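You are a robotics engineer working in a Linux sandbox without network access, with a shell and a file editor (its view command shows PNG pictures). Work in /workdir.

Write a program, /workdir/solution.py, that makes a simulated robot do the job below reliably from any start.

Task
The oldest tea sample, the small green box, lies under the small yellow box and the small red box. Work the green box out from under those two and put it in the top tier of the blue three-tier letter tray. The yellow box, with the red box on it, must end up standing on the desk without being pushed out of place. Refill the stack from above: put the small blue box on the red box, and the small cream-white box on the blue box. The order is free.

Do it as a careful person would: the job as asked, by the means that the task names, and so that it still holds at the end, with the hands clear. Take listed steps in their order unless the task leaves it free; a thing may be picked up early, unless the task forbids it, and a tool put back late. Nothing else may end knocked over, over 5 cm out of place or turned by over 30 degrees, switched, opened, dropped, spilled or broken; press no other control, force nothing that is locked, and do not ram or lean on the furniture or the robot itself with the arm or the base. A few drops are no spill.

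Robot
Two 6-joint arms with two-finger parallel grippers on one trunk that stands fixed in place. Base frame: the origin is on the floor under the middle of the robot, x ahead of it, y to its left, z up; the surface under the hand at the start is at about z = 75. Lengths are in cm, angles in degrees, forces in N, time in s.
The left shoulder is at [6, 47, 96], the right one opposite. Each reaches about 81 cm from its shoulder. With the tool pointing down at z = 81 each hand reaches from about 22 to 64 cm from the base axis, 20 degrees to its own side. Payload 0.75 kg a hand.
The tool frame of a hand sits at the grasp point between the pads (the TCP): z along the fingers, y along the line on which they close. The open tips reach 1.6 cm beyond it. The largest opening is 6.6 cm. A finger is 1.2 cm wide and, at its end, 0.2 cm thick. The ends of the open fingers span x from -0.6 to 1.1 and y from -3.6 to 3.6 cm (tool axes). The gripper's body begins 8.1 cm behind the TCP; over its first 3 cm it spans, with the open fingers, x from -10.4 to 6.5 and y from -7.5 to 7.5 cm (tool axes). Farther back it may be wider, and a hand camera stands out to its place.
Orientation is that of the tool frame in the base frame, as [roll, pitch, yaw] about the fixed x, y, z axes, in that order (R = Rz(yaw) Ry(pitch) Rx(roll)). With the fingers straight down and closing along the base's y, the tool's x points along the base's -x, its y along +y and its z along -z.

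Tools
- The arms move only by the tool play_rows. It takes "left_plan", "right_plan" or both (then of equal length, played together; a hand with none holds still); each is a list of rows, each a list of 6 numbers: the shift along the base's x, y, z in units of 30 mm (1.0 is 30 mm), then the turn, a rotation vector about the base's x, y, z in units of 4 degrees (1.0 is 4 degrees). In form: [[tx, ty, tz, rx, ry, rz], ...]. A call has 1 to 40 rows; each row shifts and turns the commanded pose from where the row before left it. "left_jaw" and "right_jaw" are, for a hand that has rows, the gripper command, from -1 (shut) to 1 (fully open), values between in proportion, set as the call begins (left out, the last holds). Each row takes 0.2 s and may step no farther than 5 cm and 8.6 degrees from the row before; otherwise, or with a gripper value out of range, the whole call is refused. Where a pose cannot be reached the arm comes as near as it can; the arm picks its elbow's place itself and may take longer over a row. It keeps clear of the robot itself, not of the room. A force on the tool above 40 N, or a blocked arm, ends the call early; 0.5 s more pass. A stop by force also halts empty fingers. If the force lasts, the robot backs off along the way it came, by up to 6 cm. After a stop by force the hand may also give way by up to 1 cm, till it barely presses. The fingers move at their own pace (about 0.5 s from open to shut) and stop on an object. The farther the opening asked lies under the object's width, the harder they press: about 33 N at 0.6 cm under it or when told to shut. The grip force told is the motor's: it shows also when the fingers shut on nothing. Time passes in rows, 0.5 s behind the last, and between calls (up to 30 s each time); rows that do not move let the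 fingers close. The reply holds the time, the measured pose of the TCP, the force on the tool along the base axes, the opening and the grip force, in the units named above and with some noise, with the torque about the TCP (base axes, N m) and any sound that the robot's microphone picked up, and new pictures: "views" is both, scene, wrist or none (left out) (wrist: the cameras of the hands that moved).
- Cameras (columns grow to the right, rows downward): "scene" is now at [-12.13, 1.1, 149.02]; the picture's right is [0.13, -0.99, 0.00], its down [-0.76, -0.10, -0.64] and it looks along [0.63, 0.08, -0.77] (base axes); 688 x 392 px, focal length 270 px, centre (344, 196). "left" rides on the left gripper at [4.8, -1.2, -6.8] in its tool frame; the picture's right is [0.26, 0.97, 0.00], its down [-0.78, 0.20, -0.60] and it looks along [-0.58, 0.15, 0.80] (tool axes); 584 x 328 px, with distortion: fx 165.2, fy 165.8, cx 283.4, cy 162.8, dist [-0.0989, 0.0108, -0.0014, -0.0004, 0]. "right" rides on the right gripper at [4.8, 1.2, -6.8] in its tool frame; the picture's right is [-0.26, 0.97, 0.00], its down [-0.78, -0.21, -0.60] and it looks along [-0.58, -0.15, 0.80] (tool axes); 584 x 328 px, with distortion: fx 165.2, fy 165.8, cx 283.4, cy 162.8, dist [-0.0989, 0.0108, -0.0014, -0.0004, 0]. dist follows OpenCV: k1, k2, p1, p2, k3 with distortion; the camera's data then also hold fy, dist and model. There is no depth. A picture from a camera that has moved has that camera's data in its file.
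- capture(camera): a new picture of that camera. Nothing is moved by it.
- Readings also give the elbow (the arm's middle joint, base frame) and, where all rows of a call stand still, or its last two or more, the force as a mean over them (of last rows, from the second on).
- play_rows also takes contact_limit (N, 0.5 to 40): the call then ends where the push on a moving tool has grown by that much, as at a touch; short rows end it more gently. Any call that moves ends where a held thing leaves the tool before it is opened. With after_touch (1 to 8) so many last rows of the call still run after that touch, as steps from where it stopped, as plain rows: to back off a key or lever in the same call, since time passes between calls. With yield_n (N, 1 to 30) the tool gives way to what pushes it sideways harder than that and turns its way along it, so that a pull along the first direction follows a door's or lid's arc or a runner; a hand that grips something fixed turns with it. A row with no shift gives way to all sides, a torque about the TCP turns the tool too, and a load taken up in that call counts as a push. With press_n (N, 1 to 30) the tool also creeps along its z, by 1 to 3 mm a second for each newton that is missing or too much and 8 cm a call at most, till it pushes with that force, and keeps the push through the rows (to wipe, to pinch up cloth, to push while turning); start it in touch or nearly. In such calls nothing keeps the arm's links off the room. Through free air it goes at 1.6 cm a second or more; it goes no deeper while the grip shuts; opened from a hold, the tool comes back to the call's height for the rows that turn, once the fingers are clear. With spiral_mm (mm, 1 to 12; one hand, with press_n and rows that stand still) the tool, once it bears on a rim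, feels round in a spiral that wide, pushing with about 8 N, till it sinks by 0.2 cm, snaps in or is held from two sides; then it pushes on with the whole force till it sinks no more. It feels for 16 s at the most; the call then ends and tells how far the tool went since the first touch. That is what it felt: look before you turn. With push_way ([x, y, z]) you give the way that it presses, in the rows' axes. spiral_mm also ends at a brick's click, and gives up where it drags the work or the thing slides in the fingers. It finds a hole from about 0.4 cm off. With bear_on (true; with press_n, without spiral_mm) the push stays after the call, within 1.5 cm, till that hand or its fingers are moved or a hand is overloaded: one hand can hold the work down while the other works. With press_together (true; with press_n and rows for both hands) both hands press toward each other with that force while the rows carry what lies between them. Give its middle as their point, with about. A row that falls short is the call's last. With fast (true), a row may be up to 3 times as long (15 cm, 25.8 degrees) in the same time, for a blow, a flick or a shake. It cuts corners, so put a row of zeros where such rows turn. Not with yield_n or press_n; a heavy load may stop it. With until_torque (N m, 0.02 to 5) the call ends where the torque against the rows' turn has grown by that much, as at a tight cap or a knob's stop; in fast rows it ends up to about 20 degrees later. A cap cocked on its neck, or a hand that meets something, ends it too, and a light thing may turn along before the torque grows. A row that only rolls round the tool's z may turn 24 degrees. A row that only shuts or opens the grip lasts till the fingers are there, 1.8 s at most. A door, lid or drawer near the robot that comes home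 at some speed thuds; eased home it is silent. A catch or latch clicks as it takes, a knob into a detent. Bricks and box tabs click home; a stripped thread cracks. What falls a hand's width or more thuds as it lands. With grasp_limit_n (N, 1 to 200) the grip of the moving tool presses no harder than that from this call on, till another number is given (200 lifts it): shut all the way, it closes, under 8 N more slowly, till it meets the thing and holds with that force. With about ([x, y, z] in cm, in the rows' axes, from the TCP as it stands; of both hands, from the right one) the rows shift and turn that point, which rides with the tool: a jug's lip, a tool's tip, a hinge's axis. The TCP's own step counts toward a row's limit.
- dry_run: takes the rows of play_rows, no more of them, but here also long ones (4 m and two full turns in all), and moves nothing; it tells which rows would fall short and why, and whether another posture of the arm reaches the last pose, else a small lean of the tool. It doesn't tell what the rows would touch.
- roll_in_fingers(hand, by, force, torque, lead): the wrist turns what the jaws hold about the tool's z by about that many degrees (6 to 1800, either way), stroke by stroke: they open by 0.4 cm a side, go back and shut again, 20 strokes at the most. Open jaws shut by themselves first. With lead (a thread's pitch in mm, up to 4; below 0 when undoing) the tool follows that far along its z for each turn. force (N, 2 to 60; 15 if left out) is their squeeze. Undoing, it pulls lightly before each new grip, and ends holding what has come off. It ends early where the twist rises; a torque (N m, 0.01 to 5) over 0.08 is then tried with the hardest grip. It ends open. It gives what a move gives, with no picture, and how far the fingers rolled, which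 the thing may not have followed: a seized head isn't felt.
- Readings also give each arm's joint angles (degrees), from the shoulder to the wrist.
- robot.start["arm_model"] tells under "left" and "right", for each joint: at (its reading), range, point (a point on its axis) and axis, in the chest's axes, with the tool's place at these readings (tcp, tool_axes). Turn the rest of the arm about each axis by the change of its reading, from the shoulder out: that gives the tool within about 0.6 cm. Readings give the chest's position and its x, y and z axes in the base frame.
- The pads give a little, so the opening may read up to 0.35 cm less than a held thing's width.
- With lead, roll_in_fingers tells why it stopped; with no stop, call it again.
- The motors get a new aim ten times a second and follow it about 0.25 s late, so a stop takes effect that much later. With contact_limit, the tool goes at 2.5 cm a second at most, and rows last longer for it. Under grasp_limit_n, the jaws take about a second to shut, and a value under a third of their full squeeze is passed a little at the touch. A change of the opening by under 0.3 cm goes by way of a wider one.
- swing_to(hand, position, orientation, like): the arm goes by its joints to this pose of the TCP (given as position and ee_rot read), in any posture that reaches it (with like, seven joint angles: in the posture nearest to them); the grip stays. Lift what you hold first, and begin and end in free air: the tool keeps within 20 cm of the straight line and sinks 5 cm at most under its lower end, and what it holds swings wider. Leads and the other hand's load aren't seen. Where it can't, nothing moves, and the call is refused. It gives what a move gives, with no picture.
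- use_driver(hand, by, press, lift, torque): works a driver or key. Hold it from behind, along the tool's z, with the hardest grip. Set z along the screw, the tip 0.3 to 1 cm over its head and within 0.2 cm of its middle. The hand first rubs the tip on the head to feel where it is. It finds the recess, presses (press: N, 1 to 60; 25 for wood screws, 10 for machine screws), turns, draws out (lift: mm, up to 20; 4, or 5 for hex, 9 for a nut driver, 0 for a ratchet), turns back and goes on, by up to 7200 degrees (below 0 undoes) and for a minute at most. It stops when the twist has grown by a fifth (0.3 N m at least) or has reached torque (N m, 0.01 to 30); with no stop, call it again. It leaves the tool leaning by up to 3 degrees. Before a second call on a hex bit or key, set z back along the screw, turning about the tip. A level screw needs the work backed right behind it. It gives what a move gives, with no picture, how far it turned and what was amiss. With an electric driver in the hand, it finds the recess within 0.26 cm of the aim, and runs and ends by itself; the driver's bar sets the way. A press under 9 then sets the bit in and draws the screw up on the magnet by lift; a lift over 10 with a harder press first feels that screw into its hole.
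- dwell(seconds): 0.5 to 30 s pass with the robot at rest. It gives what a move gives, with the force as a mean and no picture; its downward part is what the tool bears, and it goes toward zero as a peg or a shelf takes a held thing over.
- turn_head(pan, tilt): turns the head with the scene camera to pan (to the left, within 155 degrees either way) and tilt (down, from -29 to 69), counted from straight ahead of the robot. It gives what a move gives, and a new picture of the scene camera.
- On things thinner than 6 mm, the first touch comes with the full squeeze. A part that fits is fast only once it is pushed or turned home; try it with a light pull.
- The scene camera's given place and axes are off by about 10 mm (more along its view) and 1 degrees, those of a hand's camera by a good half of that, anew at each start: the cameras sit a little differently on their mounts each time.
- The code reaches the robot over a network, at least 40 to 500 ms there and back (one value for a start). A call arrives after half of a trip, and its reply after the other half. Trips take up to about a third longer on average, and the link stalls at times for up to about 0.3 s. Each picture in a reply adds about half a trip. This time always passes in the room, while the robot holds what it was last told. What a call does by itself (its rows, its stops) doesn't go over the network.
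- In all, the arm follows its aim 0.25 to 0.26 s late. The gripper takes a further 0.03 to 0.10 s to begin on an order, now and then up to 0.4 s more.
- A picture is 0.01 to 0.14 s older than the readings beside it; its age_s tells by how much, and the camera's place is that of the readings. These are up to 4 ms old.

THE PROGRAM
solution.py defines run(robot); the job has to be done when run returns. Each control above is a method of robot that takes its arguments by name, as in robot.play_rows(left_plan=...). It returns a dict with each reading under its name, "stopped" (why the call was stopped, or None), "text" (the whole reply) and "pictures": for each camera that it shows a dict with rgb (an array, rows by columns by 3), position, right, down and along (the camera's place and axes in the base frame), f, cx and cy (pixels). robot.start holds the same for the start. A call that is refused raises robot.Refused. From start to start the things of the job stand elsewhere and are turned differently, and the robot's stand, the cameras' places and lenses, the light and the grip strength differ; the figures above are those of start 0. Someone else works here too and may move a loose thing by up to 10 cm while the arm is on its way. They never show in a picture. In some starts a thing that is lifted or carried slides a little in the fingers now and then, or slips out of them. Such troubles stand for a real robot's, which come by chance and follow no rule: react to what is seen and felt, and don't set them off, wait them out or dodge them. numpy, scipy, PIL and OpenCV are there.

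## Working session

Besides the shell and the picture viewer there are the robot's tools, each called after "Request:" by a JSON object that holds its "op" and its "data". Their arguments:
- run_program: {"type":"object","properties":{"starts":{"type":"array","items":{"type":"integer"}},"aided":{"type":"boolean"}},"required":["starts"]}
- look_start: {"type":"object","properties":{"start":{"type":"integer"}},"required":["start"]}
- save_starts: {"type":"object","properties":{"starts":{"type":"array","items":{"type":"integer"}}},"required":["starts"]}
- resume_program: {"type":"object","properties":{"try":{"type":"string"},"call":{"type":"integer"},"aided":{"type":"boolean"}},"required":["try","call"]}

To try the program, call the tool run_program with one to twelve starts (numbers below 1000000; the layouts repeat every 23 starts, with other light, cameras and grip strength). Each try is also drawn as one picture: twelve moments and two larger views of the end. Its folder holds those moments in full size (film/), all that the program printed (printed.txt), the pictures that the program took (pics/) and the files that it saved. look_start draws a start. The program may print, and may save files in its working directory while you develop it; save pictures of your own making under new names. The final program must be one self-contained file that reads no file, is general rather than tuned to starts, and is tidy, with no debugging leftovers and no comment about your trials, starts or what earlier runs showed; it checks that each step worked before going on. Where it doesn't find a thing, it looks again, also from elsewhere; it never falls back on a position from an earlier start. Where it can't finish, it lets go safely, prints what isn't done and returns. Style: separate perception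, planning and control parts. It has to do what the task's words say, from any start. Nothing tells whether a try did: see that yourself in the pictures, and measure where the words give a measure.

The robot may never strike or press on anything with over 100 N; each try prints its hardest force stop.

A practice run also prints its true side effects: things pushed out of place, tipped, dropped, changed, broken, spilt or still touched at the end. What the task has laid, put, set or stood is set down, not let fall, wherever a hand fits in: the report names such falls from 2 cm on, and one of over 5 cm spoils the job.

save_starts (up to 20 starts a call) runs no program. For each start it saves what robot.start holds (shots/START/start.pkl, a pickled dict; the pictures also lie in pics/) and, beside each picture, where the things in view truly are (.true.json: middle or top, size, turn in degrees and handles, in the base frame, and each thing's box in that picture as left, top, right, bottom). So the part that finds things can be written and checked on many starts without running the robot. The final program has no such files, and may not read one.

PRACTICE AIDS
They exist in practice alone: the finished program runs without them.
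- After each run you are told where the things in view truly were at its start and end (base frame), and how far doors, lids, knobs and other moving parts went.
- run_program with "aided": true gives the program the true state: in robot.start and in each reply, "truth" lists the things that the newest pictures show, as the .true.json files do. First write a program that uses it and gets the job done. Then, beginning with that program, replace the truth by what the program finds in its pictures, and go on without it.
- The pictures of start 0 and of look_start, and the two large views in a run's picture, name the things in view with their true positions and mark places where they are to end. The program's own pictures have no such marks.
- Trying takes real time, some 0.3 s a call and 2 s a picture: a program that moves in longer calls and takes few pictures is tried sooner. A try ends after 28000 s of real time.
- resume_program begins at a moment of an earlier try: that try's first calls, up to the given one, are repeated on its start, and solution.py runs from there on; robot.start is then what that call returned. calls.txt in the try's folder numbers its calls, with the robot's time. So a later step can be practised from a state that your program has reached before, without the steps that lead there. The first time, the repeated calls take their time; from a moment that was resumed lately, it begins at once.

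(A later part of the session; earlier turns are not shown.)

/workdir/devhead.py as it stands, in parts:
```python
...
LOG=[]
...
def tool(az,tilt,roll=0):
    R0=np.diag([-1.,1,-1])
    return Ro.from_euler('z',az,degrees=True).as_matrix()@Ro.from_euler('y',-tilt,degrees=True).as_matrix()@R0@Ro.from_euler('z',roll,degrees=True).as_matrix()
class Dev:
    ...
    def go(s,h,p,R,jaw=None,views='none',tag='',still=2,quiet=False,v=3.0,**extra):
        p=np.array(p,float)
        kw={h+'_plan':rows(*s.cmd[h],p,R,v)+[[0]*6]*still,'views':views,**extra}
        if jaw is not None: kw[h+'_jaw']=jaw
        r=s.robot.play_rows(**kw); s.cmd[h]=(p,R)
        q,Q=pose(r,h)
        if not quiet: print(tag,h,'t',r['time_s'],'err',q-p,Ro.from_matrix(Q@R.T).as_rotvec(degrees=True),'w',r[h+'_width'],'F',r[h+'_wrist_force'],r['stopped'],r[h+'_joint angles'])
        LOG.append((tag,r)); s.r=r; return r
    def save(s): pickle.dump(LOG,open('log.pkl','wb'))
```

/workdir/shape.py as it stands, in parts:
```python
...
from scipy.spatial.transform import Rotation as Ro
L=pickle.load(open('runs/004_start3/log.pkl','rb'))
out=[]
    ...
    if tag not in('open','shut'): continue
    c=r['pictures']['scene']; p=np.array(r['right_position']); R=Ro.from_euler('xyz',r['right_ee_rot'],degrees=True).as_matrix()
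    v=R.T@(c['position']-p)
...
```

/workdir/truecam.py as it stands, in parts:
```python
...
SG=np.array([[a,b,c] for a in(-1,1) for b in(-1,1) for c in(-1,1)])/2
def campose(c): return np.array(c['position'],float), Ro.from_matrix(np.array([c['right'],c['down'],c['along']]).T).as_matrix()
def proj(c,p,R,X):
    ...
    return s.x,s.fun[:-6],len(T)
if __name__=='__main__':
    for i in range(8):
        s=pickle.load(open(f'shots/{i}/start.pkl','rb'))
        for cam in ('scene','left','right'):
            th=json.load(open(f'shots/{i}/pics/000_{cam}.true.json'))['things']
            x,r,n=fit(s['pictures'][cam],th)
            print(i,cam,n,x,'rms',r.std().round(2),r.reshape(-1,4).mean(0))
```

```bash
cd /workdir; cp devhead.py solution.py; cat >> solution.py <<'EOF'
def run(robot):
    d=Dev(robot)
    T=[t for t in robot.start['truth'] ] if isinstance(robot.start['truth'],list) else robot.start['truth']['things']
    tea=[t for t in T if t['name'].startswith('tea')]
    st=[t for t in tea if t['centre'][2]>85][0]; sx,sy,_=st['centre']
    loose=[t for t in tea if np.hypot(t['centre'][0]-sx,t['centre'][1]-sy)>3]
    tray=[t for t in T if 'upper tier' in t['name']][0]['top']
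    d.go('left',[26,32,110],tool(-20,0)); d.go('right',[26,-32,110],tool(20,0))
    r=robot.turn_head(pan=0,tilt=52); LOG.append(('head',r))
    # left over the stack
    d.go('left',[sx+3,sy,104],tool(0,-12),views='wrist',tag='A104')
    d.go('left',[sx+1.3,sy,96],tool(0,-12),views='wrist',tag='A96')
    d.go('left',[sx+1.3,sy,92],tool(0,-12),views='both',tag='A92')
    d.go('left',[sx,sy+3,106],tool(0,0))
    d.go('left',[42,tray[1]+10,110],tool(-35,20),views='wrist',tag='Ltray')
    d.go('left',[52,tray[1]+10,110],tool(-35,40),views='wrist',tag='Ltray2')
    d.go('left',[26,32,110],tool(-20,0))
    d.go('right',[28,-8,100],tool(20,0),views='wrist',tag='survey')
    for t in loose:
        x,y,_=t['centre']; az=(t['yaw']+90-50+90)%180-90+50
        tilt=25 if x>27 else 0
        d.go('right',[x-2,y,96],tool(az,tilt),views='wrist',tag='hi')
        d.go('right',[x,y,87],tool(az,tilt),views='wrist',tag='mid')
        d.go('right',[x,y,83],tool(az,tilt),views='wrist',tag='lo')
        d.go('right',[x,y,96],tool(az,tilt))
    d.go('right',[22,-5,97],tool(0,30))
    z=tool(0,50)[:,2]
    for back in (14,8,5):
        d.go('right',np.array([sx-3.2,sy,78.5])-back*z,tool(0,50),views='both' if back==5 else 'wrist',tag=f'B{back}')
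    d.go('right',np.array([sx-3.2,sy,78.5])-14*z,tool(0,50))
    d.go('right',[24,-12,92],tool(70,40))
    d.go('right',[26,-14,86],tool(110,40),views='wrist',tag='plat')
    d.go('right',[26,-14,100],tool(70,20))
    d.go('right',[42,tray[1]-12,108],tool(35,30),views='wrist',tag='Rtray')
    d.go('right',[44,tray[1]-12,100],tool(35,50),views='wrist',tag='Rtray2')
    for j in (0.5,0,-0.5,-1):
        d.go('right',[36,-12,100],tool(35,0),views='wrist',tag=f'jaw{j}',jaw=j,still=3)
    d.save()
EOF
cat > sheet.py <<'EOF'
import pickle,sys,numpy as np,cv2
def sheet(ims,name,cols=3):
    h=max(i.shape[0] for i in ims); w=max(i.shape[1] for i in ims)
    out=np.zeros((h*((len(ims)+cols-1)//cols),w*cols,3),'u1')
    for k,i in enumerate(ims): out[k//cols*h:k//cols*h+i.shape[0],k%cols*w:k%cols*w+i.shape[1]]=i
    cv2.imwrite(name,out[...,::-1])
if __name__=='__main__':
    L=pickle.load(open(sys.argv[1]+'/log.pkl','rb')); ims=[]
    for k,(tag,r) in enumerate(L):
        if tag in sys.argv[2:]:
            for n,c in r['pictures'].items():
                if n=='scene' or (tag[0] in 'AL')!=(n=='left'): continue
                im=c['rgb'].copy(); cv2.putText(im,f'{k} {tag}',(5,320),0,0.6,(0,255,0),2); ims.append(im)
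    sheet(ims,'view/s.png')
EOF
```

```text
(no output)
```

Request:
{"op": "run_program", "data": {"starts": [4], "aided": true}}

```text
start 4: the program ran to its end; ended at 75 s after 33 calls; force stops 1, the hardest at 40 N; side effects: none; picture: runs/005_start4/film.png
truly, at the start (base frame, cm): tea sample box middle [32.0, 5.8, 77.2], turned -90.0 degrees; out-tray stack upper tier top [65.0, 2.5, 97.0], turned -90.0 degrees; tea sample box middle [46.4, -11.2, 77.2], turned 45.0 degrees; tea sample box middle [32.0, 5.8, 86.2], turned -90.0 degrees; tea sample box middle [31.6, -10.1, 77.2], turned -176.0 degrees; tea sample box middle [32.0, 5.8, 81.7], turned -90.0 degrees; tied bundle of flat boxes middle [42.5, 36.0, 82.5], turned -86.0 degrees; red ledger middle [65.0, 3.0, 87.4], turned -90.0 degrees; out-tray stack middle [65.0, 2.5, 88.3], turned -90.0 degrees; flat gift box middle [43.4, 34.6, 77.8], turned -94.0 degrees
truly, at the end (base frame, cm): tea sample box middle [32.0, 5.8, 77.2], turned -90.0 degrees; out-tray stack upper tier top [66.3, 3.5, 97.0], turned -89.0 degrees; tea sample box middle [46.4, -11.2, 77.2], turned 45.0 degrees; tea sample box middle [32.0, 5.8, 86.2], turned -90.0 degrees; tea sample box middle [31.6, -10.1, 77.2], turned -176.0 degrees; tea sample box middle [32.0, 5.8, 81.7], turned -90.0 degrees; tied bundle of flat boxes middle [42.5, 36.0, 82.5], turned -86.0 degrees; flat gift box middle [43.4, 34.6, 77.8], turned -94.0 degrees; flat gift box middle [43.4, 36.1, 77.0], turned -87.0 degrees; flat gift box middle [42.4, 35.3, 76.2], turned -90.0 degrees; flat gift box middle [42.5, 35.6, 75.4], turned -90.0 degrees; out-tray stack middle [66.3, 3.5, 88.3], turned -89.0 degrees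; red ledger middle [66.3, 4.0, 87.4], turned -89.0 degrees
  3.51] w 6.59 F [-24.3, -16.7, -10.1] None [32.9, 45.3, 0.0, 27.8, 26.8, 104.2, -100.2]
hi right t 37.9 err [0.62 1.25 6.83] [-1.08 -7.8   3.72] w 6.59 F [10.5, 12.2, 3.7] None [52.7, 4.1, 0.0, 94.4, 12.6, 60.4, -50.9]
mid right t 39.8 err [0.35 1.17 8.4 ] [ 0.36 -9.13  3.63] w 6.59 F [0.7, 1.2, 6.0] None [50.6, 8.7, 0.0, 103.7, 16.6, 45.6, -58.5]
lo right t 41.2 err [0.45 1.2  8.33] [ 0.34 -9.04  3.57] w 6.59 F [1.0, 0.4, 6.2] None [50.5, 12.2, 0.0, 107.4, 19.2, 38.8, -61.8]
 right t 43.3 err [0.34 1.14 6.47] [-1.32 -7.55  3.75] w 6.59 F [1.3, 1.9, -8.5] None [50.6, 6.2, 0.0, 92.3, 13.6, 61.1, -53.3]
 right t 47.6 err [0.35 1.13 7.86] [-10.41   0.28   3.12] w 6.59 F [-1.4, -18.6, -7.0] None [82.1, 20.6, 0.0, 69.4, -30.9, 93.4, 75.2]
B14 right t 49.6 err [0.49 1.04 7.6 ] [-10.89   0.56  -0.62] w 6.59 F [2.2, -27.0, -2.6] None [92.6, 49.5, 0.0, 46.6, -49.1, 95.6, 88.4]
B8 right t 51.1 err [0.25 1.   7.89] [-10.41   0.56  -0.69] w 6.59 F [-0.2, 2.1, 4.1] None [88.2, 50.7, 0.0, 51.0, -49.7, 88.4, 90.3]
B5 right t 52.6 err [0.17 0.96 7.97] [-10.41   0.56  -0.69] w 6.59 F [-1.6, 3.7, 4.6] None [86.0, 52.1, 0.0, 51.9, -50.2, 85.2, 90.6]
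 right t 54.3 err [0.57 0.82 5.45] [-13.09   0.05  -0.82] w 6.59 F [0.5, 0.1, -7.5] None [92.6, 51.5, 0.0, 47.3, -49.4, 95.4, 88.9]
 right t 57.8 err [0.36 1.32 7.18] [-5.04 -8.47  1.25] w 6.59 F [2.3, 6.6, -4.3] None [64.9, -10.1, 0.0, 123.4, -7.5, 28.0, -4.5]
plat right t 60.2 err [0.15 0.91 8.01] [ 2.84 -9.14  1.07] w 6.59 F [-9.0, -7.3, -0.4] None [43.5, -0.1, 0.0, 124.2, 51.4, 43.5, -105.9]
 right t 62.9 err [0.36 0.93 8.02] [-3.42 -8.14  4.28] w 6.59 F [-5.3, -11.2, -7.7] None [60.9, -6.5, 0.0, 96.1, -3.9, 69.7, -14.4]
Rtray right t 65.3 err [0.14 1.33 7.66] [-8.38 -4.78  3.16] w 6.59 F [-13.6, -17.3, -14.1] None [52.7, 21.0, 0.0, 47.5, -15.2, 85.3, 9.6]
Rtray2 right t 67.2 err [0.52 1.38 6.22] [-10.31  -4.13  -0.62] w 6.59 F [10.7, 15.6, 3.0] None [52.6, 10.8, 0.0, 88.6, -32.4, 40.4, 30.4]
jaw0.5 right t 70.3 err [0.37 1.19 7.99] [-6.24 -3.57  7.16] w 4.99 F [-5.3, -8.7, -4.2] None [52.8, 27.3, 0.0, 47.4, -7.1, 107.6, 8.6]
jaw0 right t 72.0 err [0.38 1.19 7.98] [-6.24 -3.57  7.16] w 3.3 F [-5.6, -7.8, -3.1] None [52.8, 27.4, 0.0, 47.4, -7.1, 107.6, 8.6]
jaw-0.5 right t 73.6 err [0.37 1.18 7.99] [-6.3  -3.49  7.16] w 1.7 F [-12.7, -15.7, -10.9] None [52.8, 27.4, 0.0, 47.3, -7.1, 107.7, 8.6]
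jaw-1 right t 75.3 err [0.37 1.19 7.98] [-6.3  -3.49  7.16] w 0.0 F [-5.7, -8.5, -4.2] None [52.8, 27.4, 0.0, 47.3, -7.1, 107.7, 8.6]
```

```bash
cd /workdir; grep -n "stop\|force" runs/005_start4/printed.txt | cut -c1-330 | head -3; head -12 runs/005_start4/printed.txt | cut -c1-170; python3 sheet.py runs/005_start4 A104 A96 A92 Ltray Ltray2 survey B8 B5 plat Rtray2 jaw0 jaw-1
```

```text
12:mid right t 31.8 err [0.36 1.07 7.12] [ 5.94 -5.61  3.71] w 6.59 F [-3.5, -2.1, -0.9] stopped in row 6 (right hand): the force on the tool passed its limit at 40 N (the readings are from after the stop); the commanded pose is now the measured one [32.9, 41.1, 0.0, 54.0, 26.2, 84.9, -110.1]
 left t 2.8 err [ 0.24 -0.08  0.22] [-0.55  0.84  0.  ] w 6.59 F [8.7, -8.6, 5.3] None [36.0, -19.4, 0.0, 101.9, 0.9, 97.9, 16.1]
 right t 4.8 err [0.33 0.14 0.19] [ 0.46  0.49 -0.1 ] w 6.59 F [7.7, 7.3, 2.7] None [36.1, -19.4, 0.0, 102.0, 0.7, 97.6, 16.3]
A104 left t 9.2 err [0.   0.32 0.32] [-0.29 -0.1   0.36] w 6.59 F [-11.1, 15.0, -7.4] None [50.9, 39.9, 0.0, 33.3, 10.4, 113.7, 54.8]
A96 left t 10.8 err [ 0.11  0.35 -1.36] [1.26 1.31 0.62] w 6.59 F [16.9, -21.3, 3.0] None [52.2, 35.6, 0.0, 59.9, 9.9, 93.6, 52.7]
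A92 left t 12.3 err [ 0.08  0.39 -0.34] [0.29 0.6  0.54] w 6.59 F [11.0, -13.0, 3.1] None [52.2, 35.6, 0.0, 65.6, 9.8, 86.9, 51.5]
 left t 14.5 err [ 0.26 -0.06 -1.54] [1.3  1.4  0.08] w 6.59 F [3.8, -1.3, -7.2] None [55.4, 23.0, 0.0, 61.0, 0.4, 97.8, 55.5]
Ltray left t 16.9 err [ 0.29 -0.12 -1.2 ] [ 0.72  2.18 -0.23] w 6.59 F [9.6, -10.1, 1.8] None [44.5, 17.1, 0.0, 63.6, -2.2, 81.7, 9.3]
Ltray2 left t 18.8 err [-0.21  0.05  0.5 ] [-0.2   0.51 -0.98] w 6.59 F [-1.4, 1.1, 4.1] None [37.1, 17.5, 0.0, 66.7, -0.4, 56.1, 1.3]
 left t 22.1 err [ 0.46 -0.11  0.39] [-0.58  0.74 -0.1 ] w 6.59 F [11.2, -8.1, 5.6] None [35.8, -19.1, 0.0, 101.3, 0.9, 98.1, 15.8]
survey right t 24.9 err [-0.2  -0.34 -0.02] [ 0.21  0.29 -0.  ] w 6.59 F [-7.4, -12.9, -4.0] None [60.4, 17.1, 0.0, 78.5, 0.4, 84.3, 40.2]
hi right t 30.0 err [-0.26 -0.13 -0.02] [-0.85  1.57  0.21] w 6.59 F [-20.8, -12.6, -4.0] None [33.9, 39.8, 0.0, 52.5, 24.7, 94.2, -100.6]
mid right t 31.8 err [0.36 1.07 7.12] [ 5.94 -5.61  3.71] w 6.59 F [-3.5, -2.1, -0.9] stopped in row 6 (right hand): the force on the tool passed its limit at 40 N (the r
```

View /workdir/view/s.png

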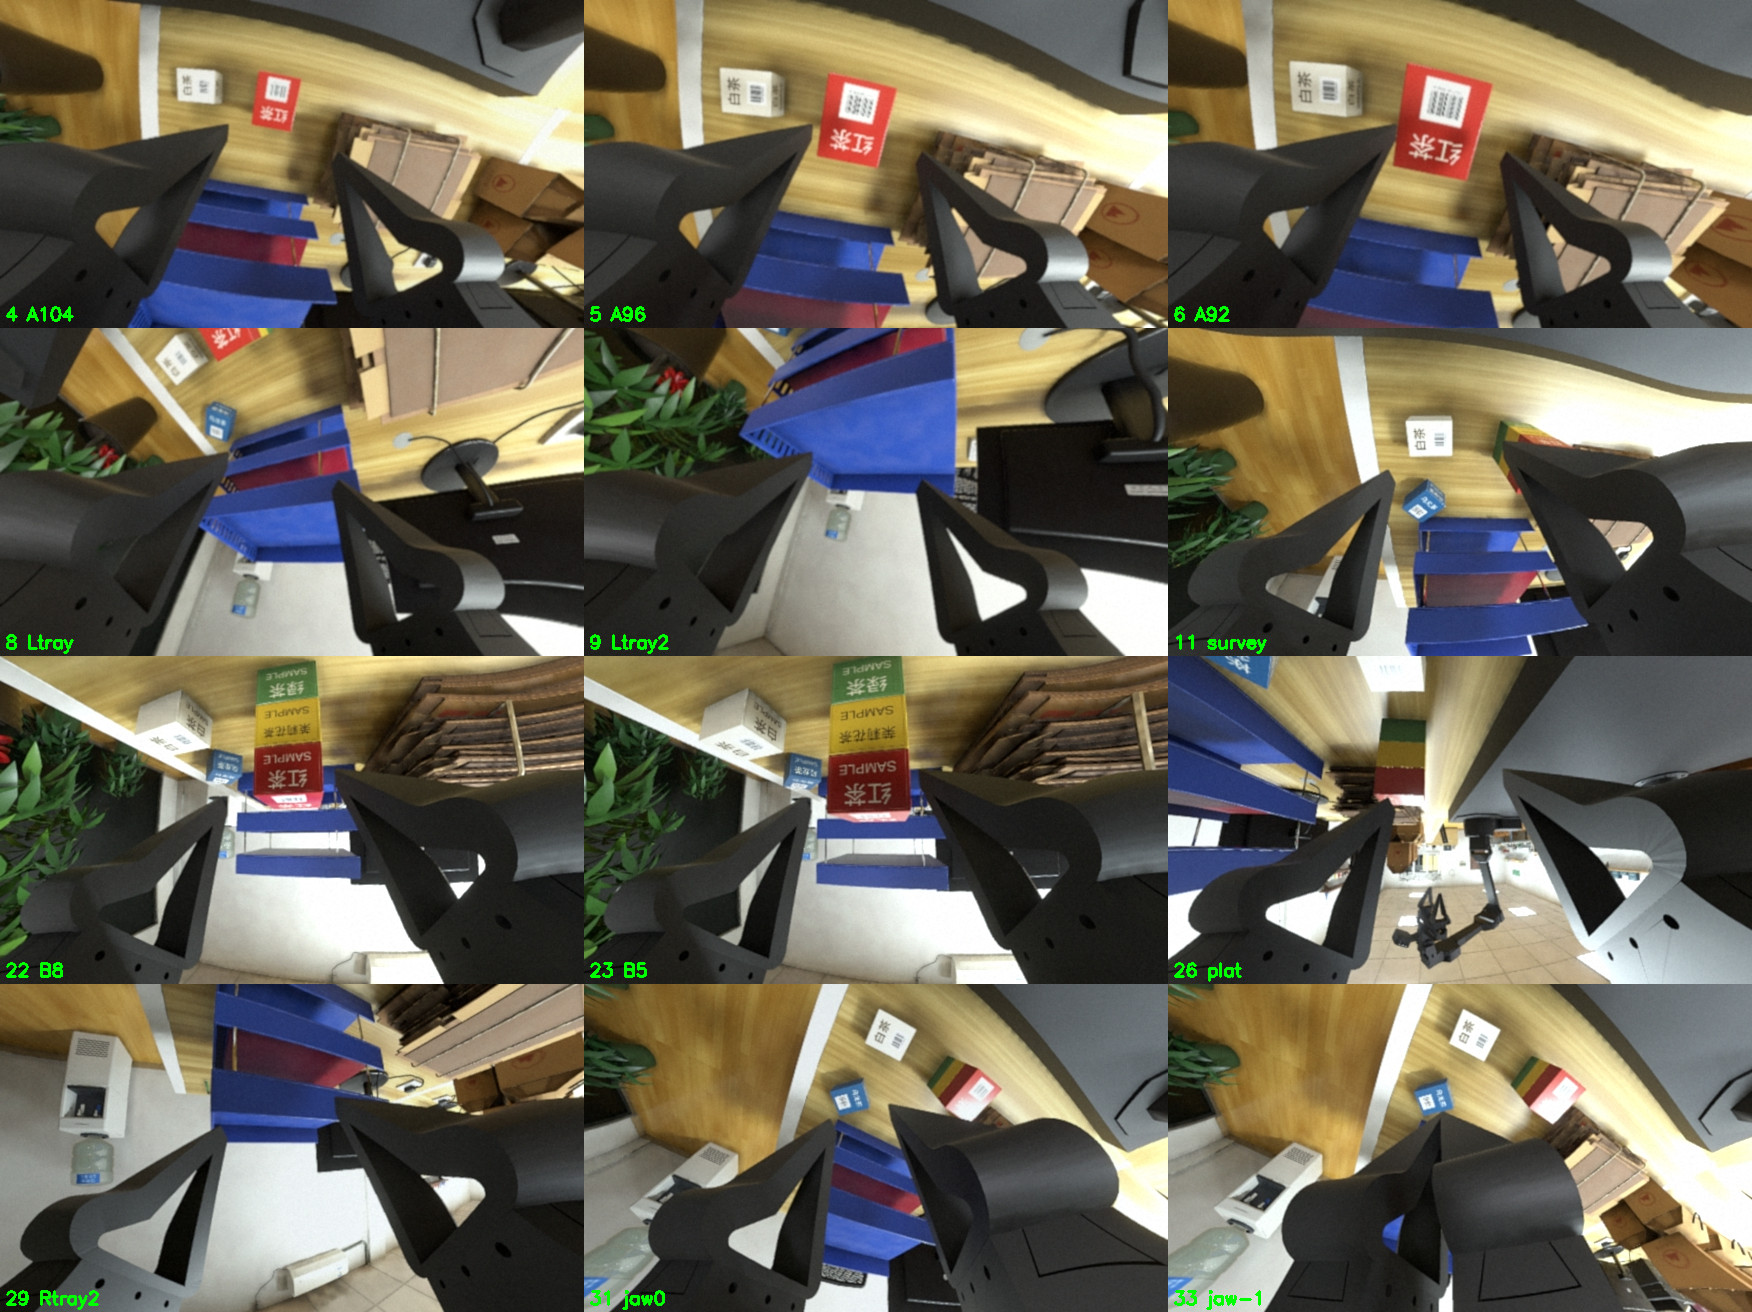

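```bash
cd /workdir; python3 -c "
import pickle,cv2,numpy as np
from sheet import sheet
L=pickle.load(open('runs/005_start4/log.pkl','rb'))
def z(k,cam,x,y): return cv2.resize(L[k][1]['pictures'][cam]['rgb'][y:y+150,x:x+200],None,fx=4,fy=4,interpolation=cv2.INTER_CUBIC)
sheet([z(6,'left',170,50),z(23,'right',170,20),z(11,'right',190,70),z(31,'right',230,15)],'view/s.png',2)
"
```

```text
(no output)
```

View /workdir/view/s.png

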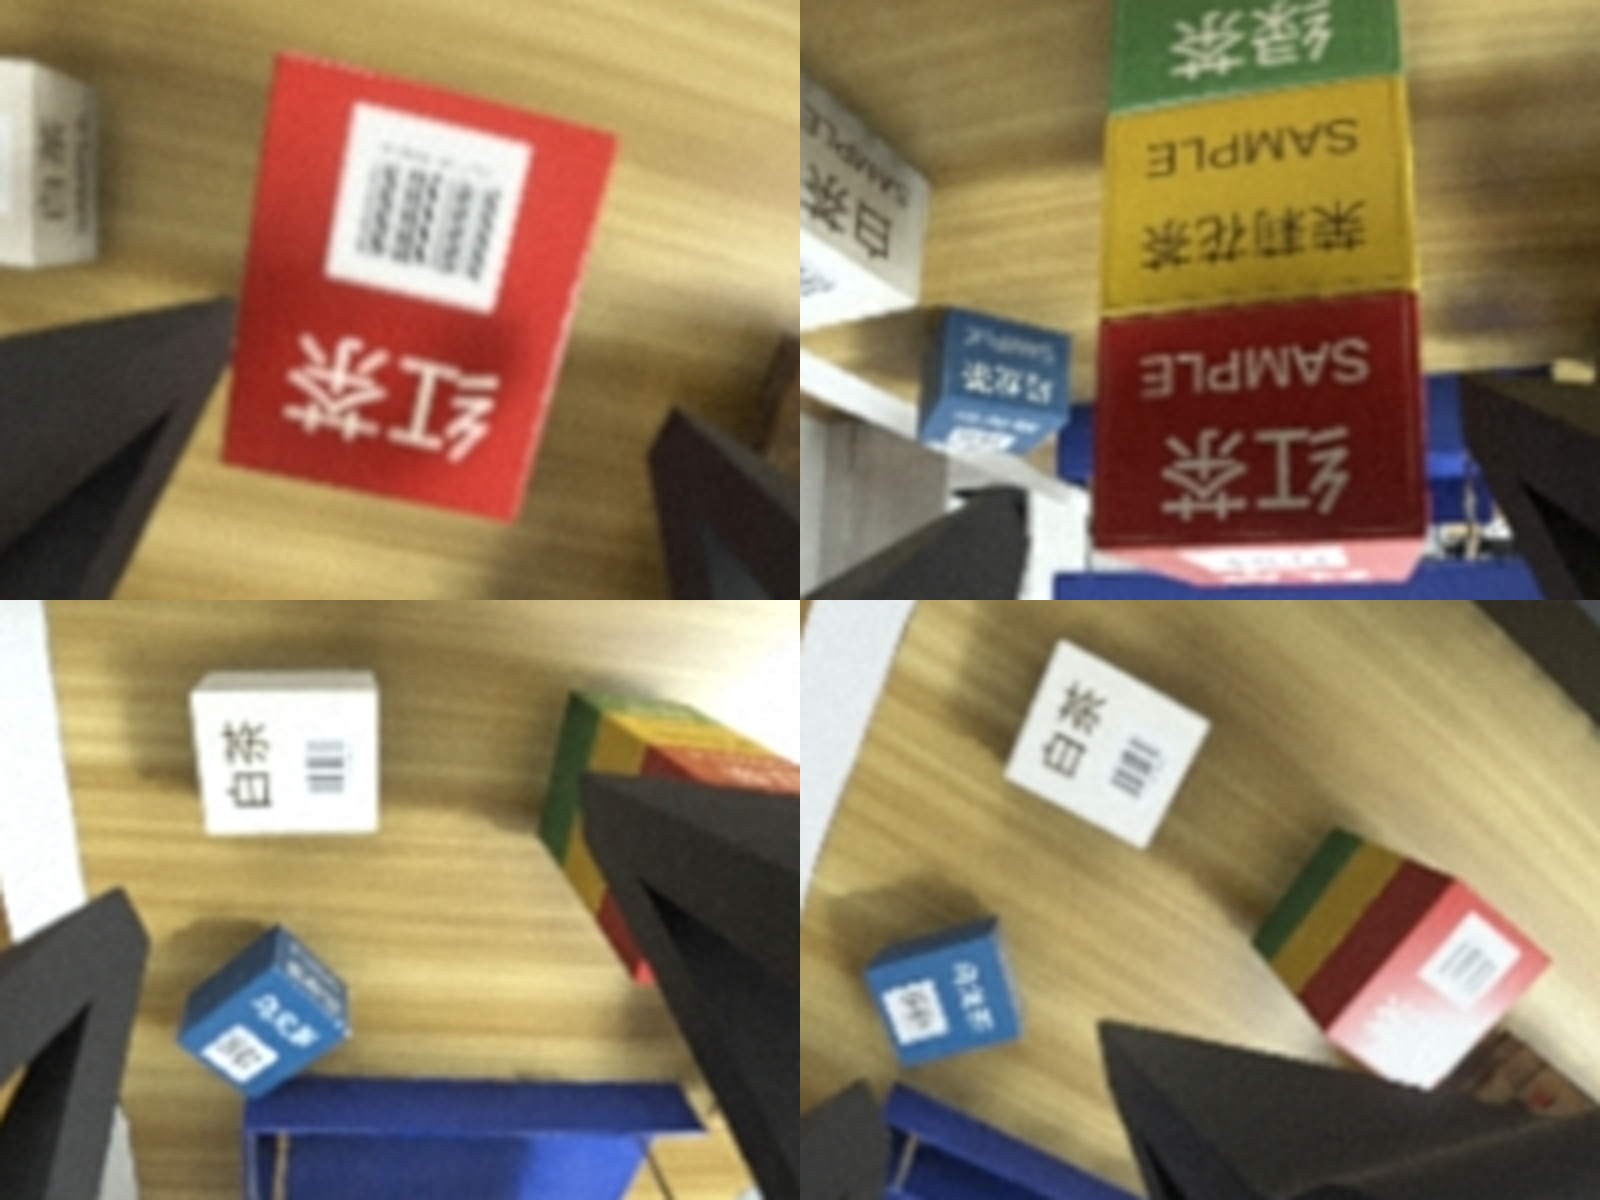

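```bash
cd /workdir; cat > vis0.py <<'EOF'
import numpy as np, cv2, pickle, json
from scipy.spatial.transform import Rotation as Ro
np.set_printoptions(precision=2,suppress=True,linewidth=200)
def rot(v): return Ro.from_rotvec(v,degrees=True).as_matrix()
def rv(R): return Ro.from_matrix(R).as_rotvec(degrees=True)
class View:
    def __init__(s,c):
        s.rgb=c['rgb']; s.p=np.array(c['position'],float); s.R=Ro.from_matrix(np.array([c['right'],c['down'],c['along']]).T).as_matrix()
        s.f=np.array([c['f'],c.get('fy',c['f'])]); s.c=np.array([c['cx'],c['cy']]); s.dist=np.array(c.get('dist',np.zeros(5)))
        s.img=cv2.GaussianBlur(s.rgb.astype('f4'),(0,0),0.6)
    def px(s,Y):
        z=np.maximum(Y[...,2],0.3); x=Y[...,0]/z; y=Y[...,1]/z
        k1,k2,p1,p2,k3=s.dist; r2=x*x+y*y; g=1+k1*r2+k2*r2*r2
        return np.stack([x*g+2*p1*x*y+p2*(r2+2*x*x),y*g+p1*(r2+2*y*y)+2*p2*x*y],-1)*s.f+s.c
    def proj(s,X,p=None,R=None): return s.px((X-(s.p if p is None else p))@(s.R if R is None else R))
def sample(img,uv):
    sh=uv.shape[:-1]; u=uv.reshape(sh[0],-1,2).astype('f4')
    return cv2.remap(img,u[...,0],u[...,1],cv2.INTER_LINEAR,borderMode=cv2.BORDER_REPLICATE).reshape(sh+img.shape[2:])
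HALF=np.array([3.0,3.75,2.25])
def edges(c,R,cam,n=10):
    e=R.T@(cam-c); P=[];T=[];K=[]
    for a in range(3):
        b,d=(a+1)%3,(a+2)%3
        for sb in(-1,1):
            for sd in(-1,1):
                vb=sb*e[b]>HALF[b]; vd=sd*e[d]>HALF[d]
                if not(vb or vd): continue
                for t in np.linspace(-.85,.85,n):
                    q=np.zeros(3); q[a]=t*HALF[a]; q[b]=sb*HALF[b]; q[d]=sd*HALF[d]
                    P.append(q); T.append(np.eye(3)[a]); K.append(vb and vd)
    return np.array(P)@R.T+c,np.array(T)@R.T,np.array(K)
def hidden(X,cam,boxes):
    out=np.zeros(len(X),bool)
    for c,R in boxes:
        o=R.T@(cam-c); d=(X-cam)@R; h=HALF-0.08
        with np.errstate(all='ignore'):
            t1=(-h-o)/d; t2=(h-o)/d
        lo=np.minimum(t1,t2).max(1); hi=np.maximum(t1,t2).min(1)
        out|=(lo<hi)&(lo<1)&(lo>0)
    return out
def fitcam(v,boxes,dark=None):
    p,R=v.p.copy(),v.R.copy(); H,W=v.rgb.shape[:2]
    def pts(p,R):
        E=[edges(c,Q,p) for c,Q in boxes]; X=np.vstack([e[0] for e in E]); T=np.vstack([e[1] for e in E])
        uv=v.proj(X,p,R); ok=~hidden(X,p,boxes)&((X-p)@R[:,2]>1)&(uv>3).all(1)&(uv<[W-4,H-4]).all(1)
        if dark is not None: ok&=sample(dark,uv[:,None])[:,0]<0.5
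        X,T,uv=X[ok],T[ok],uv[ok]; t=v.proj(X+0.05*T,p,R)-uv; t/=np.linalg.norm(t,axis=1)[:,None]
        return X,uv,t,np.c_[t[:,1],-t[:,0]]
    gx=cv2.Sobel(v.img,cv2.CV_32F,1,0)/8; gy=cv2.Sobel(v.img,cv2.CV_32F,0,1)/8
    X,uv,t,n=pts(p,R)
    if len(X)<20: return None
    best=(-1,)
    for a in np.arange(-6,6.1,1.5):
        Ra=R@rot([0,0,a]); g=np.arange(-7,7.01,0.4); A=np.array([[i,j,0] for i in g for j in g])
        Y=np.einsum('nj,kjl->knl',(X-p)@Ra,rot(A)); U=v.px(Y)
        G=np.linalg.norm(sample(gx,U)*n[:,:1]+sample(gy,U)*n[:,1:],axis=-1); sc=(G/(G+15)).mean(1)
        k=sc.argmax()
        if sc[k]>best[0]: best=(sc[k],Ra@rot(A[k]))
    R=best[1]
    for sig in (3,2.5,2,1.5,1.2,1,1,0.8,0.8,0.8):
        X,uv,t,n=pts(p,R); S=np.arange(-7,7.01,0.25)
        U=uv[:,None]+S[None,:,None]*n[:,None]
        D=sum(sample(gx,U+k*t[:,None])*n[:,None,:1]+sample(gy,U+k*t[:,None])*n[:,None,1:] for k in(-1,0,1))/3
        G=np.linalg.norm(D,axis=-1); w=G*np.exp(-S**2/2/(1.5*sig)**2)
        pk=(G>=np.roll(G,1,1))&(G>=np.roll(G,-1,1)); k=(w*pk).argmax(1); d=S[k]; g=G[np.arange(len(k)),k]
        J=np.zeros((len(X),6))
        for i in range(6):
            e=np.zeros(6); e[i]=0.01
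            J[:,i]=((v.proj(X,p+e[:3],rot(e[3:])@R)-uv)*n).sum(1)/0.01
        x=np.zeros(6); x0=np.r_[p-v.p,rv(R@v.R.T)]; Pr=np.diag(1/np.array([1.5,1.5,1.5,5,5,5.])**2)
        for _ in range(4):
            r=d-J@x; wt=g/(g+10)/(1+(r/(0.5*sig))**2)**2/0.5**2
            Hh=J.T@(J*wt[:,None])+Pr; x=np.linalg.solve(Hh,J.T@(wt*d)-Pr@x0)
        p=p+x[:3]; R=rot(x[3:])@R
    return p,R,np.sqrt(np.diag(np.linalg.inv(Hh))),(np.abs(r)<0.7).mean(),uv,np.abs(r)<0.7
def trueboxes(things):
    return [(np.array(t['centre'])+[0,0,0.05 if abs((t['centre'][2]-77.2)%4.5)<.01 or abs((t['centre'][2]-77.2)%4.5-4.5)<.01 else 0],rot([0,0,t['yaw']])) for t in things if t['name'].startswith('tea')]
def darkmask(rgb):
    m=((rgb.max(2)<95)&(np.ptp(rgb,axis=2)<18)).astype('u1'); m=cv2.morphologyEx(m,cv2.MORPH_OPEN,np.ones((5,5)))
    return cv2.dilate(m,np.ones((7,7))).astype('f4')
if __name__=='__main__':
    from sheet import sheet
    import sys
    L=pickle.load(open(sys.argv[1]+'/log.pkl','rb')); tr=L[0][1]['truth']; B=trueboxes(tr); ims=[]
    for k,(tag,r) in enumerate(L):
        for nme,c in r['pictures'].items():
            v=View(c); o=fitcam(v,B,darkmask(v.rgb))
            if o is None: continue
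            p,R,sd,inl,uv,ok=o
            if nme!='scene':
                tp=np.array(r[nme+'_position']); D=R@v.R.T; dt=p+D@(tp-v.p)-tp; TR=Ro.from_euler('xyz',r[nme+'_ee_rot'],degrees=True).as_matrix()
                print(k,tag,nme,'dtcp',dt,'drot',rv(D),'intool',TR.T@rv(D),'sd',sd,'inl',round(inl,2),len(uv))
            else: print(k,tag,nme,p-v.p,rv(R@v.R.T),sd,round(inl,2))
EOF
python3 vis0.py runs/005_start4
```

```text
0 start scene [ 0.95 -0.7   0.82] [ 0.42 -0.24 -0.17] [0.29 0.29 0.22 0.2  0.23 0.11] 0.8
0 start right dtcp [0.2  0.23 0.36] drot [3.21 1.96 1.03] intool [-3.21  1.95 -1.06] sd [0.12 0.17 0.08 0.25 0.17 0.09] inl 0.71 398
0 start left dtcp [-0.67  0.24 -0.82] drot [ 0.45  5.5  -0.57] intool [-0.45  5.49  0.63] sd [0.18 0.19 0.17 0.32 0.31 0.19] inl 0.46 240
3 head scene [ 0.87 -0.32  0.55] [ 0.21 -0.34 -0.15] [0.28 0.29 0.23 0.21 0.22 0.11] 0.76
4 A104 left dtcp [-0.09 -0.65  1.68] drot [ 3.1   5.62 -3.27] intool [-3.74  5.62  2.52] sd [0.24 0.13 0.15 0.25 0.5  0.35] inl 0.64 110
5 A96 left dtcp [-0.31 -0.3   1.2 ] drot [ 4.1   5.86 -2.12] intool [-4.57  5.77  1.23] sd [0.16 0.05 0.06 0.13 0.5  0.3 ] inl 0.54 110
6 A92 scene [ 0.73 -0.51  0.41] [ 0.37 -0.47 -0.18] [0.29 0.29 0.24 0.21 0.23 0.11] 0.74
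6 A92 left dtcp [-0.77 -0.02 -0.33] drot [ 0.53  3.83 -1.12] intool [-0.8   3.82  0.99] sd [0.08 0.03 0.04 0.11 0.35 0.27] inl 0.5 111
8 Ltray left dtcp [-0.71  1.07  1.01] drot [-0.93  3.11 -3.32] intool [3.44 2.04 2.36] sd [0.08 0.11 0.13 0.19 0.14 0.08] inl 0.67 304
11 survey right dtcp [-0.13  0.22  0.27] drot [3.14 2.1  0.16] intool [-3.67  0.9  -0.16] sd [0.09 0.15 0.07 0.28 0.18 0.08] inl 0.84 326
12 hi right dtcp [-0.24  0.08  0.99] drot [3.26 1.65 0.3 ] intool [ 0.87 -3.46 -0.86] sd [0.08 0.07 0.08 0.15 0.18 0.1 ] inl 0.69 321
13 mid right dtcp [-0.26 -0.12  0.99] drot [3.37 1.25 0.05] intool [ 1.72 -3.14 -0.35] sd [0.07 0.06 0.08 0.13 0.18 0.1 ] inl 0.65 321
14 lo right dtcp [-0.21 -0.04  1.06] drot [2.94 1.1  0.16] intool [ 1.6  -2.7  -0.23] sd [0.06 0.06 0.08 0.14 0.17 0.1 ] inl 0.65 314
16 hi right dtcp [-0.2   0.18  0.71] drot [2.66 2.65 0.18] intool [-2.   -2.99  1.09] sd [0.13 0.12 0.08 0.24 0.2  0.14] inl 0.77 191
17 mid right dtcp [-0.02  0.06  0.38] drot [ 3.11  2.12 -0.16] intool [-1.25 -3.3   1.33] sd [0.08 0.08 0.08 0.23 0.18 0.12] inl 0.72 195
18 lo right dtcp [0.01 0.02 0.62] drot [ 2.47  1.87 -0.92] intool [-0.85 -2.52  1.84] sd [0.05 0.04 0.05 0.15 0.13 0.09] inl 0.78 226
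21 B14 right dtcp [ 0.04 -0.21 -0.54] drot [-0.4   2.61  0.67] intool [-0.6   2.43 -1.08] sd [0.05 0.04 0.05 0.08 0.13 0.09] inl 0.75 314
22 B8 right dtcp [ 0.06 -0.33 -0.47] drot [0.05 2.61 0.33] intool [-0.62  2.51 -0.5 ] sd [0.03 0.02 0.03 0.08 0.12 0.07] inl 0.75 320
23 B5 scene [ 1.09 -0.63  1.17] [ 0.63 -0.04 -0.34] [0.32 0.38 0.29 0.29 0.26 0.15] 0.82
23 B5 right dtcp [ 0.16 -0.35 -0.48] drot [-0.15  2.99  0.22] intool [-0.45  2.9  -0.63] sd [0.02 0.02 0.02 0.07 0.1  0.06] inl 0.71 323
26 plat right dtcp [0.45 0.01 0.98] drot [ 2.17  1.55 -1.04] intool [ 0.41 -2.37  1.54] sd [0.07 0.05 0.07 0.17 0.14 0.09] inl 0.75 263
30 jaw0.5 right dtcp [-0.3   0.27  0.04] drot [3.42 1.98 1.26] intool [-3.84 -0.98 -1.22] sd [0.14 0.16 0.06 0.25 0.22 0.1 ] inl 0.83 260
31 jaw0 right dtcp [-0.28  0.21  0.05] drot [3.52 2.01 1.25] intool [-3.93 -1.03 -1.21] sd [0.14 0.15 0.06 0.23 0.21 0.1 ] inl 0.83 274
32 jaw-0.5 right dtcp [-0.22  0.22  0.04] drot [3.53 2.12 1.28] intool [-4.01 -0.96 -1.26] sd [0.13 0.14 0.05 0.23 0.2  0.1 ] inl 0.82 281
33 jaw-1 right dtcp [-0.23  0.22  0.01] drot [3.53 2.13 1.28] intool [-4.02 -0.95 -1.25] sd [0.13 0.14 0.05 0.22 0.2  0.1 ] inl 0.84 278
```

```bash
cd /workdir; cat > ov.py <<'EOF'
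from vis0 import *
from sheet import sheet
L=pickle.load(open('runs/005_start4/log.pkl','rb')); B=trueboxes(L[0][1]['truth']); ims=[]
for k,n,x,y in((6,'left',110,50),(5,'left',110,50),(23,'right',130,10),(18,'right',150,0)):
    v=View(L[k][1]['pictures'][n]); p,R,sd,inl,uv,ok=fitcam(v,B,darkmask(v.rgb))
    im=cv2.resize(v.rgb[y:y+160,x:x+220],None,fx=3.5,fy=3.5,interpolation=cv2.INTER_CUBIC)
    for u,o in zip(uv,ok): cv2.circle(im,tuple(np.round((u-[x,y]+0.5)*3.5-0.5).astype(int)),2,(0,255,0) if o else (255,0,255),-1)
    ims.append(im)
sheet(ims,'view/s.png',2)
EOF
python3 ov.py
```

```text
(no output)
```

View /workdir/view/s.png

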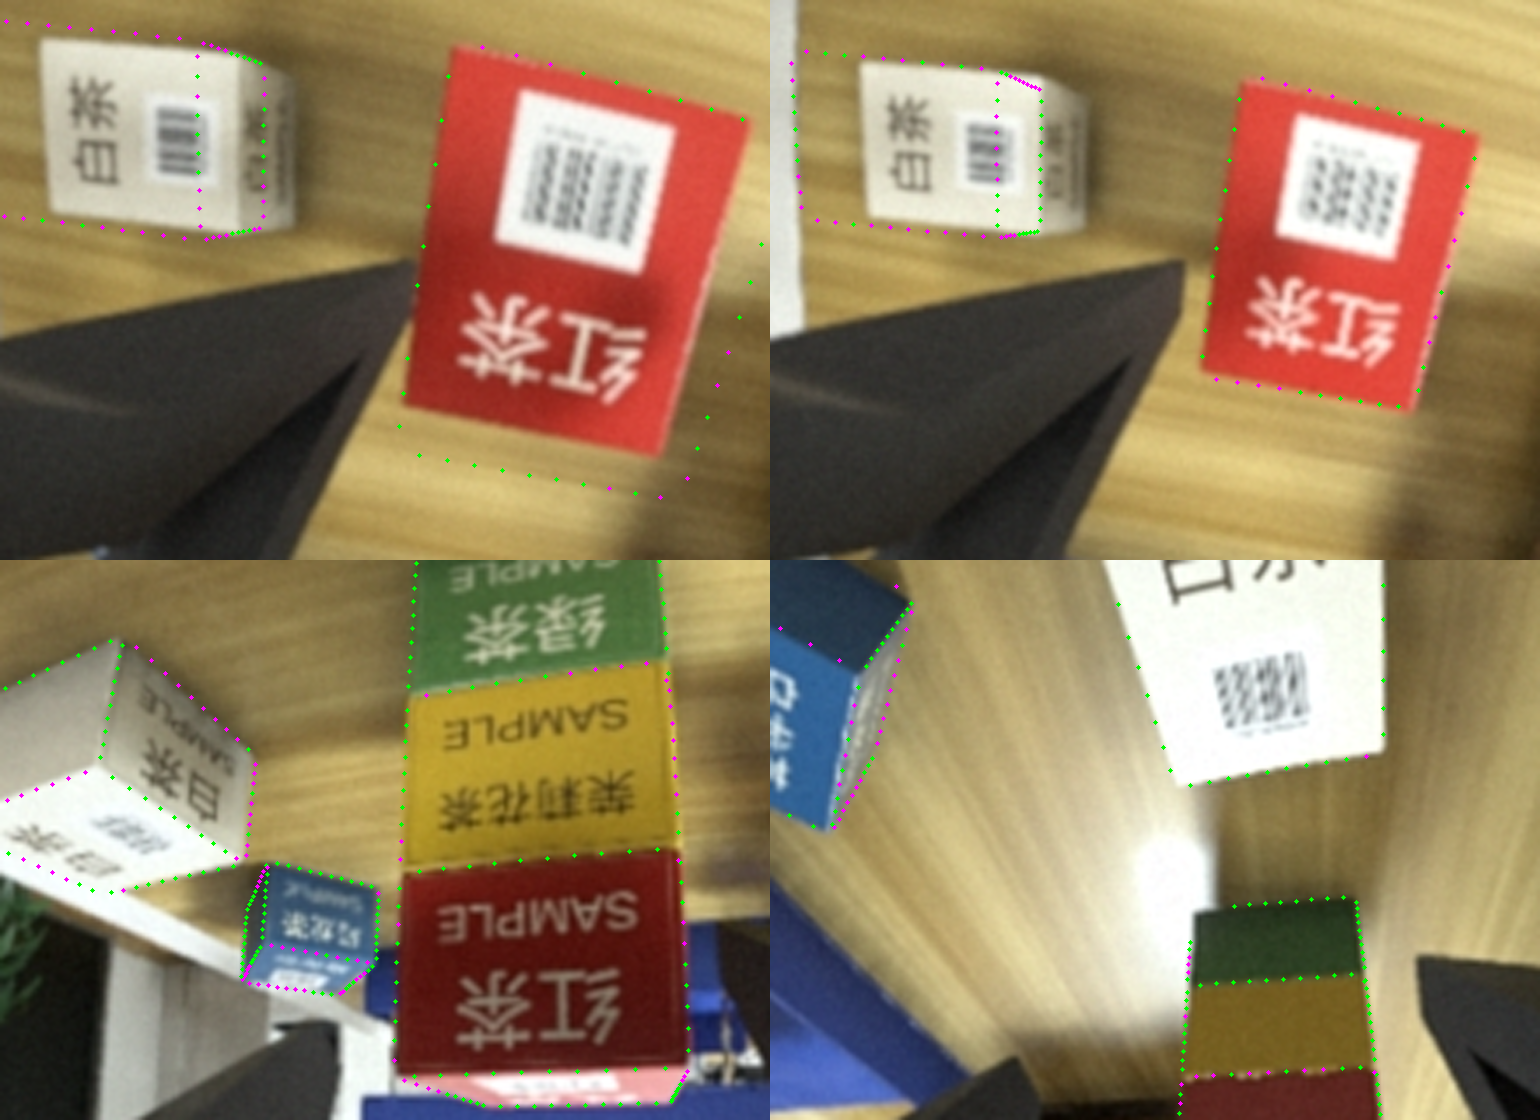

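```bash
cd /workdir; cat > colours.py <<'EOF'
from vis0 import *
SG=np.array([[a,b,c] for a in(-1,1) for b in(-1,1) for c in(-1,1)])
def labels(v,p,R,B):
    H,W=v.rgb.shape[:2]; lab=np.zeros((H,W),'u1')
    for i in sorted(range(len(B)),key=lambda i:-np.linalg.norm(B[i][0]-p)):
        c,Q=B[i]; uv=v.proj((SG*HALF)@Q.T+c,p,R)
        cv2.fillConvexPoly(lab,cv2.convexHull(np.round(uv*16).astype('i4')),i+1,shift=4)
    return lab
data={k:[] for k in range(7)}
for i in range(23):
    s=pickle.load(open(f'shots/{i}/start.pkl','rb')); th=json.load(open(f'shots/{i}/pics/000_scene.true.json'))['things']
    B=trueboxes(th); B=[B[0],B[4],B[2],B[1],B[3]]
    for cam in('scene','left','right'):
        v=View(s['pictures'][cam]); dk=darkmask(v.rgb); o=fitcam(v,B,dk)
        if o is None or o[3]<0.62: continue
        lab=labels(v,o[0],o[1],B); img=cv2.GaussianBlur(v.rgb.astype('f4'),(0,0),0.7)
        for k in range(1,6):
            m=cv2.erode((lab==k).astype('u1'),np.ones((4,4)))>0
            data[k].append(img[m&(dk<0.5)])
        ring=(cv2.dilate((lab>0).astype('u1'),np.ones((41,41)))>0)&~(cv2.dilate((lab>0).astype('u1'),np.ones((7,7)))>0)
        data[0].append(img[ring][::10])
        if cam!='scene':
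            x=np.array(s[cam+'_position']); D=o[1]@v.R.T
            print(i,cam,(o[0]+D@(x-v.p)-x),rv(D),round(o[3],2))
out=[]
for k in range(6):
    d=np.vstack(data[k]); h=cv2.cvtColor(d[None]/255,cv2.COLOR_RGB2HSV)[0]
    im=np.zeros((400,520),'f4'); np.add.at(im,((399-h[:,1]*399).astype(int),(((h[:,0]+40)%360)*519/360).astype(int)),1)
    im=np.log1p(cv2.GaussianBlur(im,(0,0),1.5)*20); im=cv2.applyColorMap((im/im.max()*255).astype('u1'),cv2.COLORMAP_INFERNO)
    for a in range(-20,320,20): x=int((a+40)*519/360); cv2.line(im,(x,0),(x,400),(70,70,70),1); cv2.putText(im,str(a),(x-8,10),0,0.3,(255,255,255))
    for a in range(1,10): cv2.line(im,(0,a*40),(520,a*40),(70,70,70),1)
    cv2.putText(im,['bg','green','yellow','red','blue','white'][k],(430,40),0,0.7,(255,255,255)); out.append(im[...,::-1])
from sheet import sheet
sheet(out,'view/s.png',3)
EOF
python3 colours.py
```

```text
0 left [-0.51 -0.43  0.25] [-1.78 -0.61  1.31] 0.79
0 right [ 0.35 -0.2  -0.33] [ 0.02 -0.66  1.66] 0.86
1 left [-0.42 -0.72  1.72] [-3.16  3.05 -2.49] 0.84
1 right [ 0.43 -0.67  0.14] [1.84 4.53 0.18] 0.75
2 left [ 0.4  -0.39 -0.52] [ 2.57 -1.5  -4.61] 0.78
2 right [ 0.51 -1.03  0.13] [-2.59 -0.79  0.18] 0.9
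3 left [-0.68  0.12  0.64] [-1.87  0.47  1.03] 0.7
3 right [-0.77 -0.32  0.14] [ 2.07  1.73 -1.31] 0.84
4 right [0.2  0.23 0.36] [3.21 1.96 1.03] 0.71
5 left [-0.21  0.01 -0.93] [ 0.05 -1.23  2.83] 0.78
5 right [ 0.16 -1.22  0.49] [-1.71  1.04 -1.71] 0.98
6 left [ 0.09 -0.18  0.02] [0.66 0.53 1.69] 0.78
6 right [-0.56 -0.66  0.47] [ 3.21  2.41 -1.29] 0.77
7 left [-0.81 -0.06 -0.8 ] [-3.39  1.83  0.19] 0.73
7 right [-0.72 -0.64  0.07] [ 1.98  3.97 -0.71] 0.82
8 left [-0.65 -0.57  0.3 ] [-0.51 -1.13  5.21] 0.82
8 right [ 0.31  0.35 -0.41] [ 0.91 -2.25  3.09] 0.81
9 left [ 0.68 -0.07  0.71] [ 1.72 -1.47  0.28] 0.68
9 right [-0.74 -0.19  0.84] [ 0.51 -0.28  1.33] 0.7
10 left [-0.48  0.63  0.3 ] [-0.48  1.28 -3.58] 0.77
10 right [-0.14  0.27  0.57] [ 0.49 -1.79 -2.66] 0.93
11 left [ 0.51 -0.12 -0.88] [ 1.49 -4.01 -0.68] 0.85
11 right [ 0.23 -0.86  0.46] [-1.9  -1.52  0.01] 0.86
12 left [ 1.12 -0.03  0.22] [ 2.97 -1.64 -1.39] 0.69
12 right [ 0.85 -0.99  0.56] [ 0.45  0.92 -4.1 ] 0.76
13 left [-0.02  0.15  0.37] [-2.91  2.73 -0.  ] 0.76
13 right [-0.33  0.3  -0.19] [1.68 0.01 3.23] 0.78
14 left [-0.76 -0.14  0.47] [ 1.23 -0.06 -2.28] 0.74
14 right [ 1.32 -0.2  -0.78] [ 2.78  1.28 -1.04] 0.76
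15 left [-0.28  0.16  0.07] [ 4.33 -1.64  3.19] 0.67
15 right [-0.78 -0.5   0.  ] [ 2.98  2.56 -3.07] 0.81
16 left [-0.08 -0.34  0.79] [ 1.65 -1.98 -0.58] 0.85
16 right [ 1.25  0.32 -0.46] [-0.17 -1.91  1.26] 0.72
17 left [-0.18 -0.33  0.32] [-2.73  2.56 -0.75] 0.7
17 right [ 0.08 -0.37 -0.37] [-0.42 -3.21  0.12] 0.85
18 left [-0.5  -0.58  0.08] [-2.16 -0.9   1.67] 0.67
18 right [-0.37  0.71 -1.  ] [ 3.9  -0.11 -3.54] 0.8
19 left [-0.07  0.22  0.85] [ 2.2  -1.52 -0.  ] 0.74
19 right [ 0.26 -1.4   0.8 ] [-0.92 -2.8   0.32] 0.98
20 left [-0.62 -0.02 -0.16] [-0.76 -1.9   1.36] 0.73
20 right [-0.11  0.28  0.02] [-0.96 -1.41  3.33] 0.92
21 left [ 0.28 -0.01  0.  ] [-0.81  0.9   0.24] 0.68
21 right [-0.66 -0.25  0.66] [ 0.13  3.27 -0.1 ] 0.85
22 left [-0.5  -0.12  0.76] [ 1.05 -0.82  0.11] 0.82
22 right [-0.08  0.29  0.36] [ 1.33  1.39 -1.18] 0.67
```

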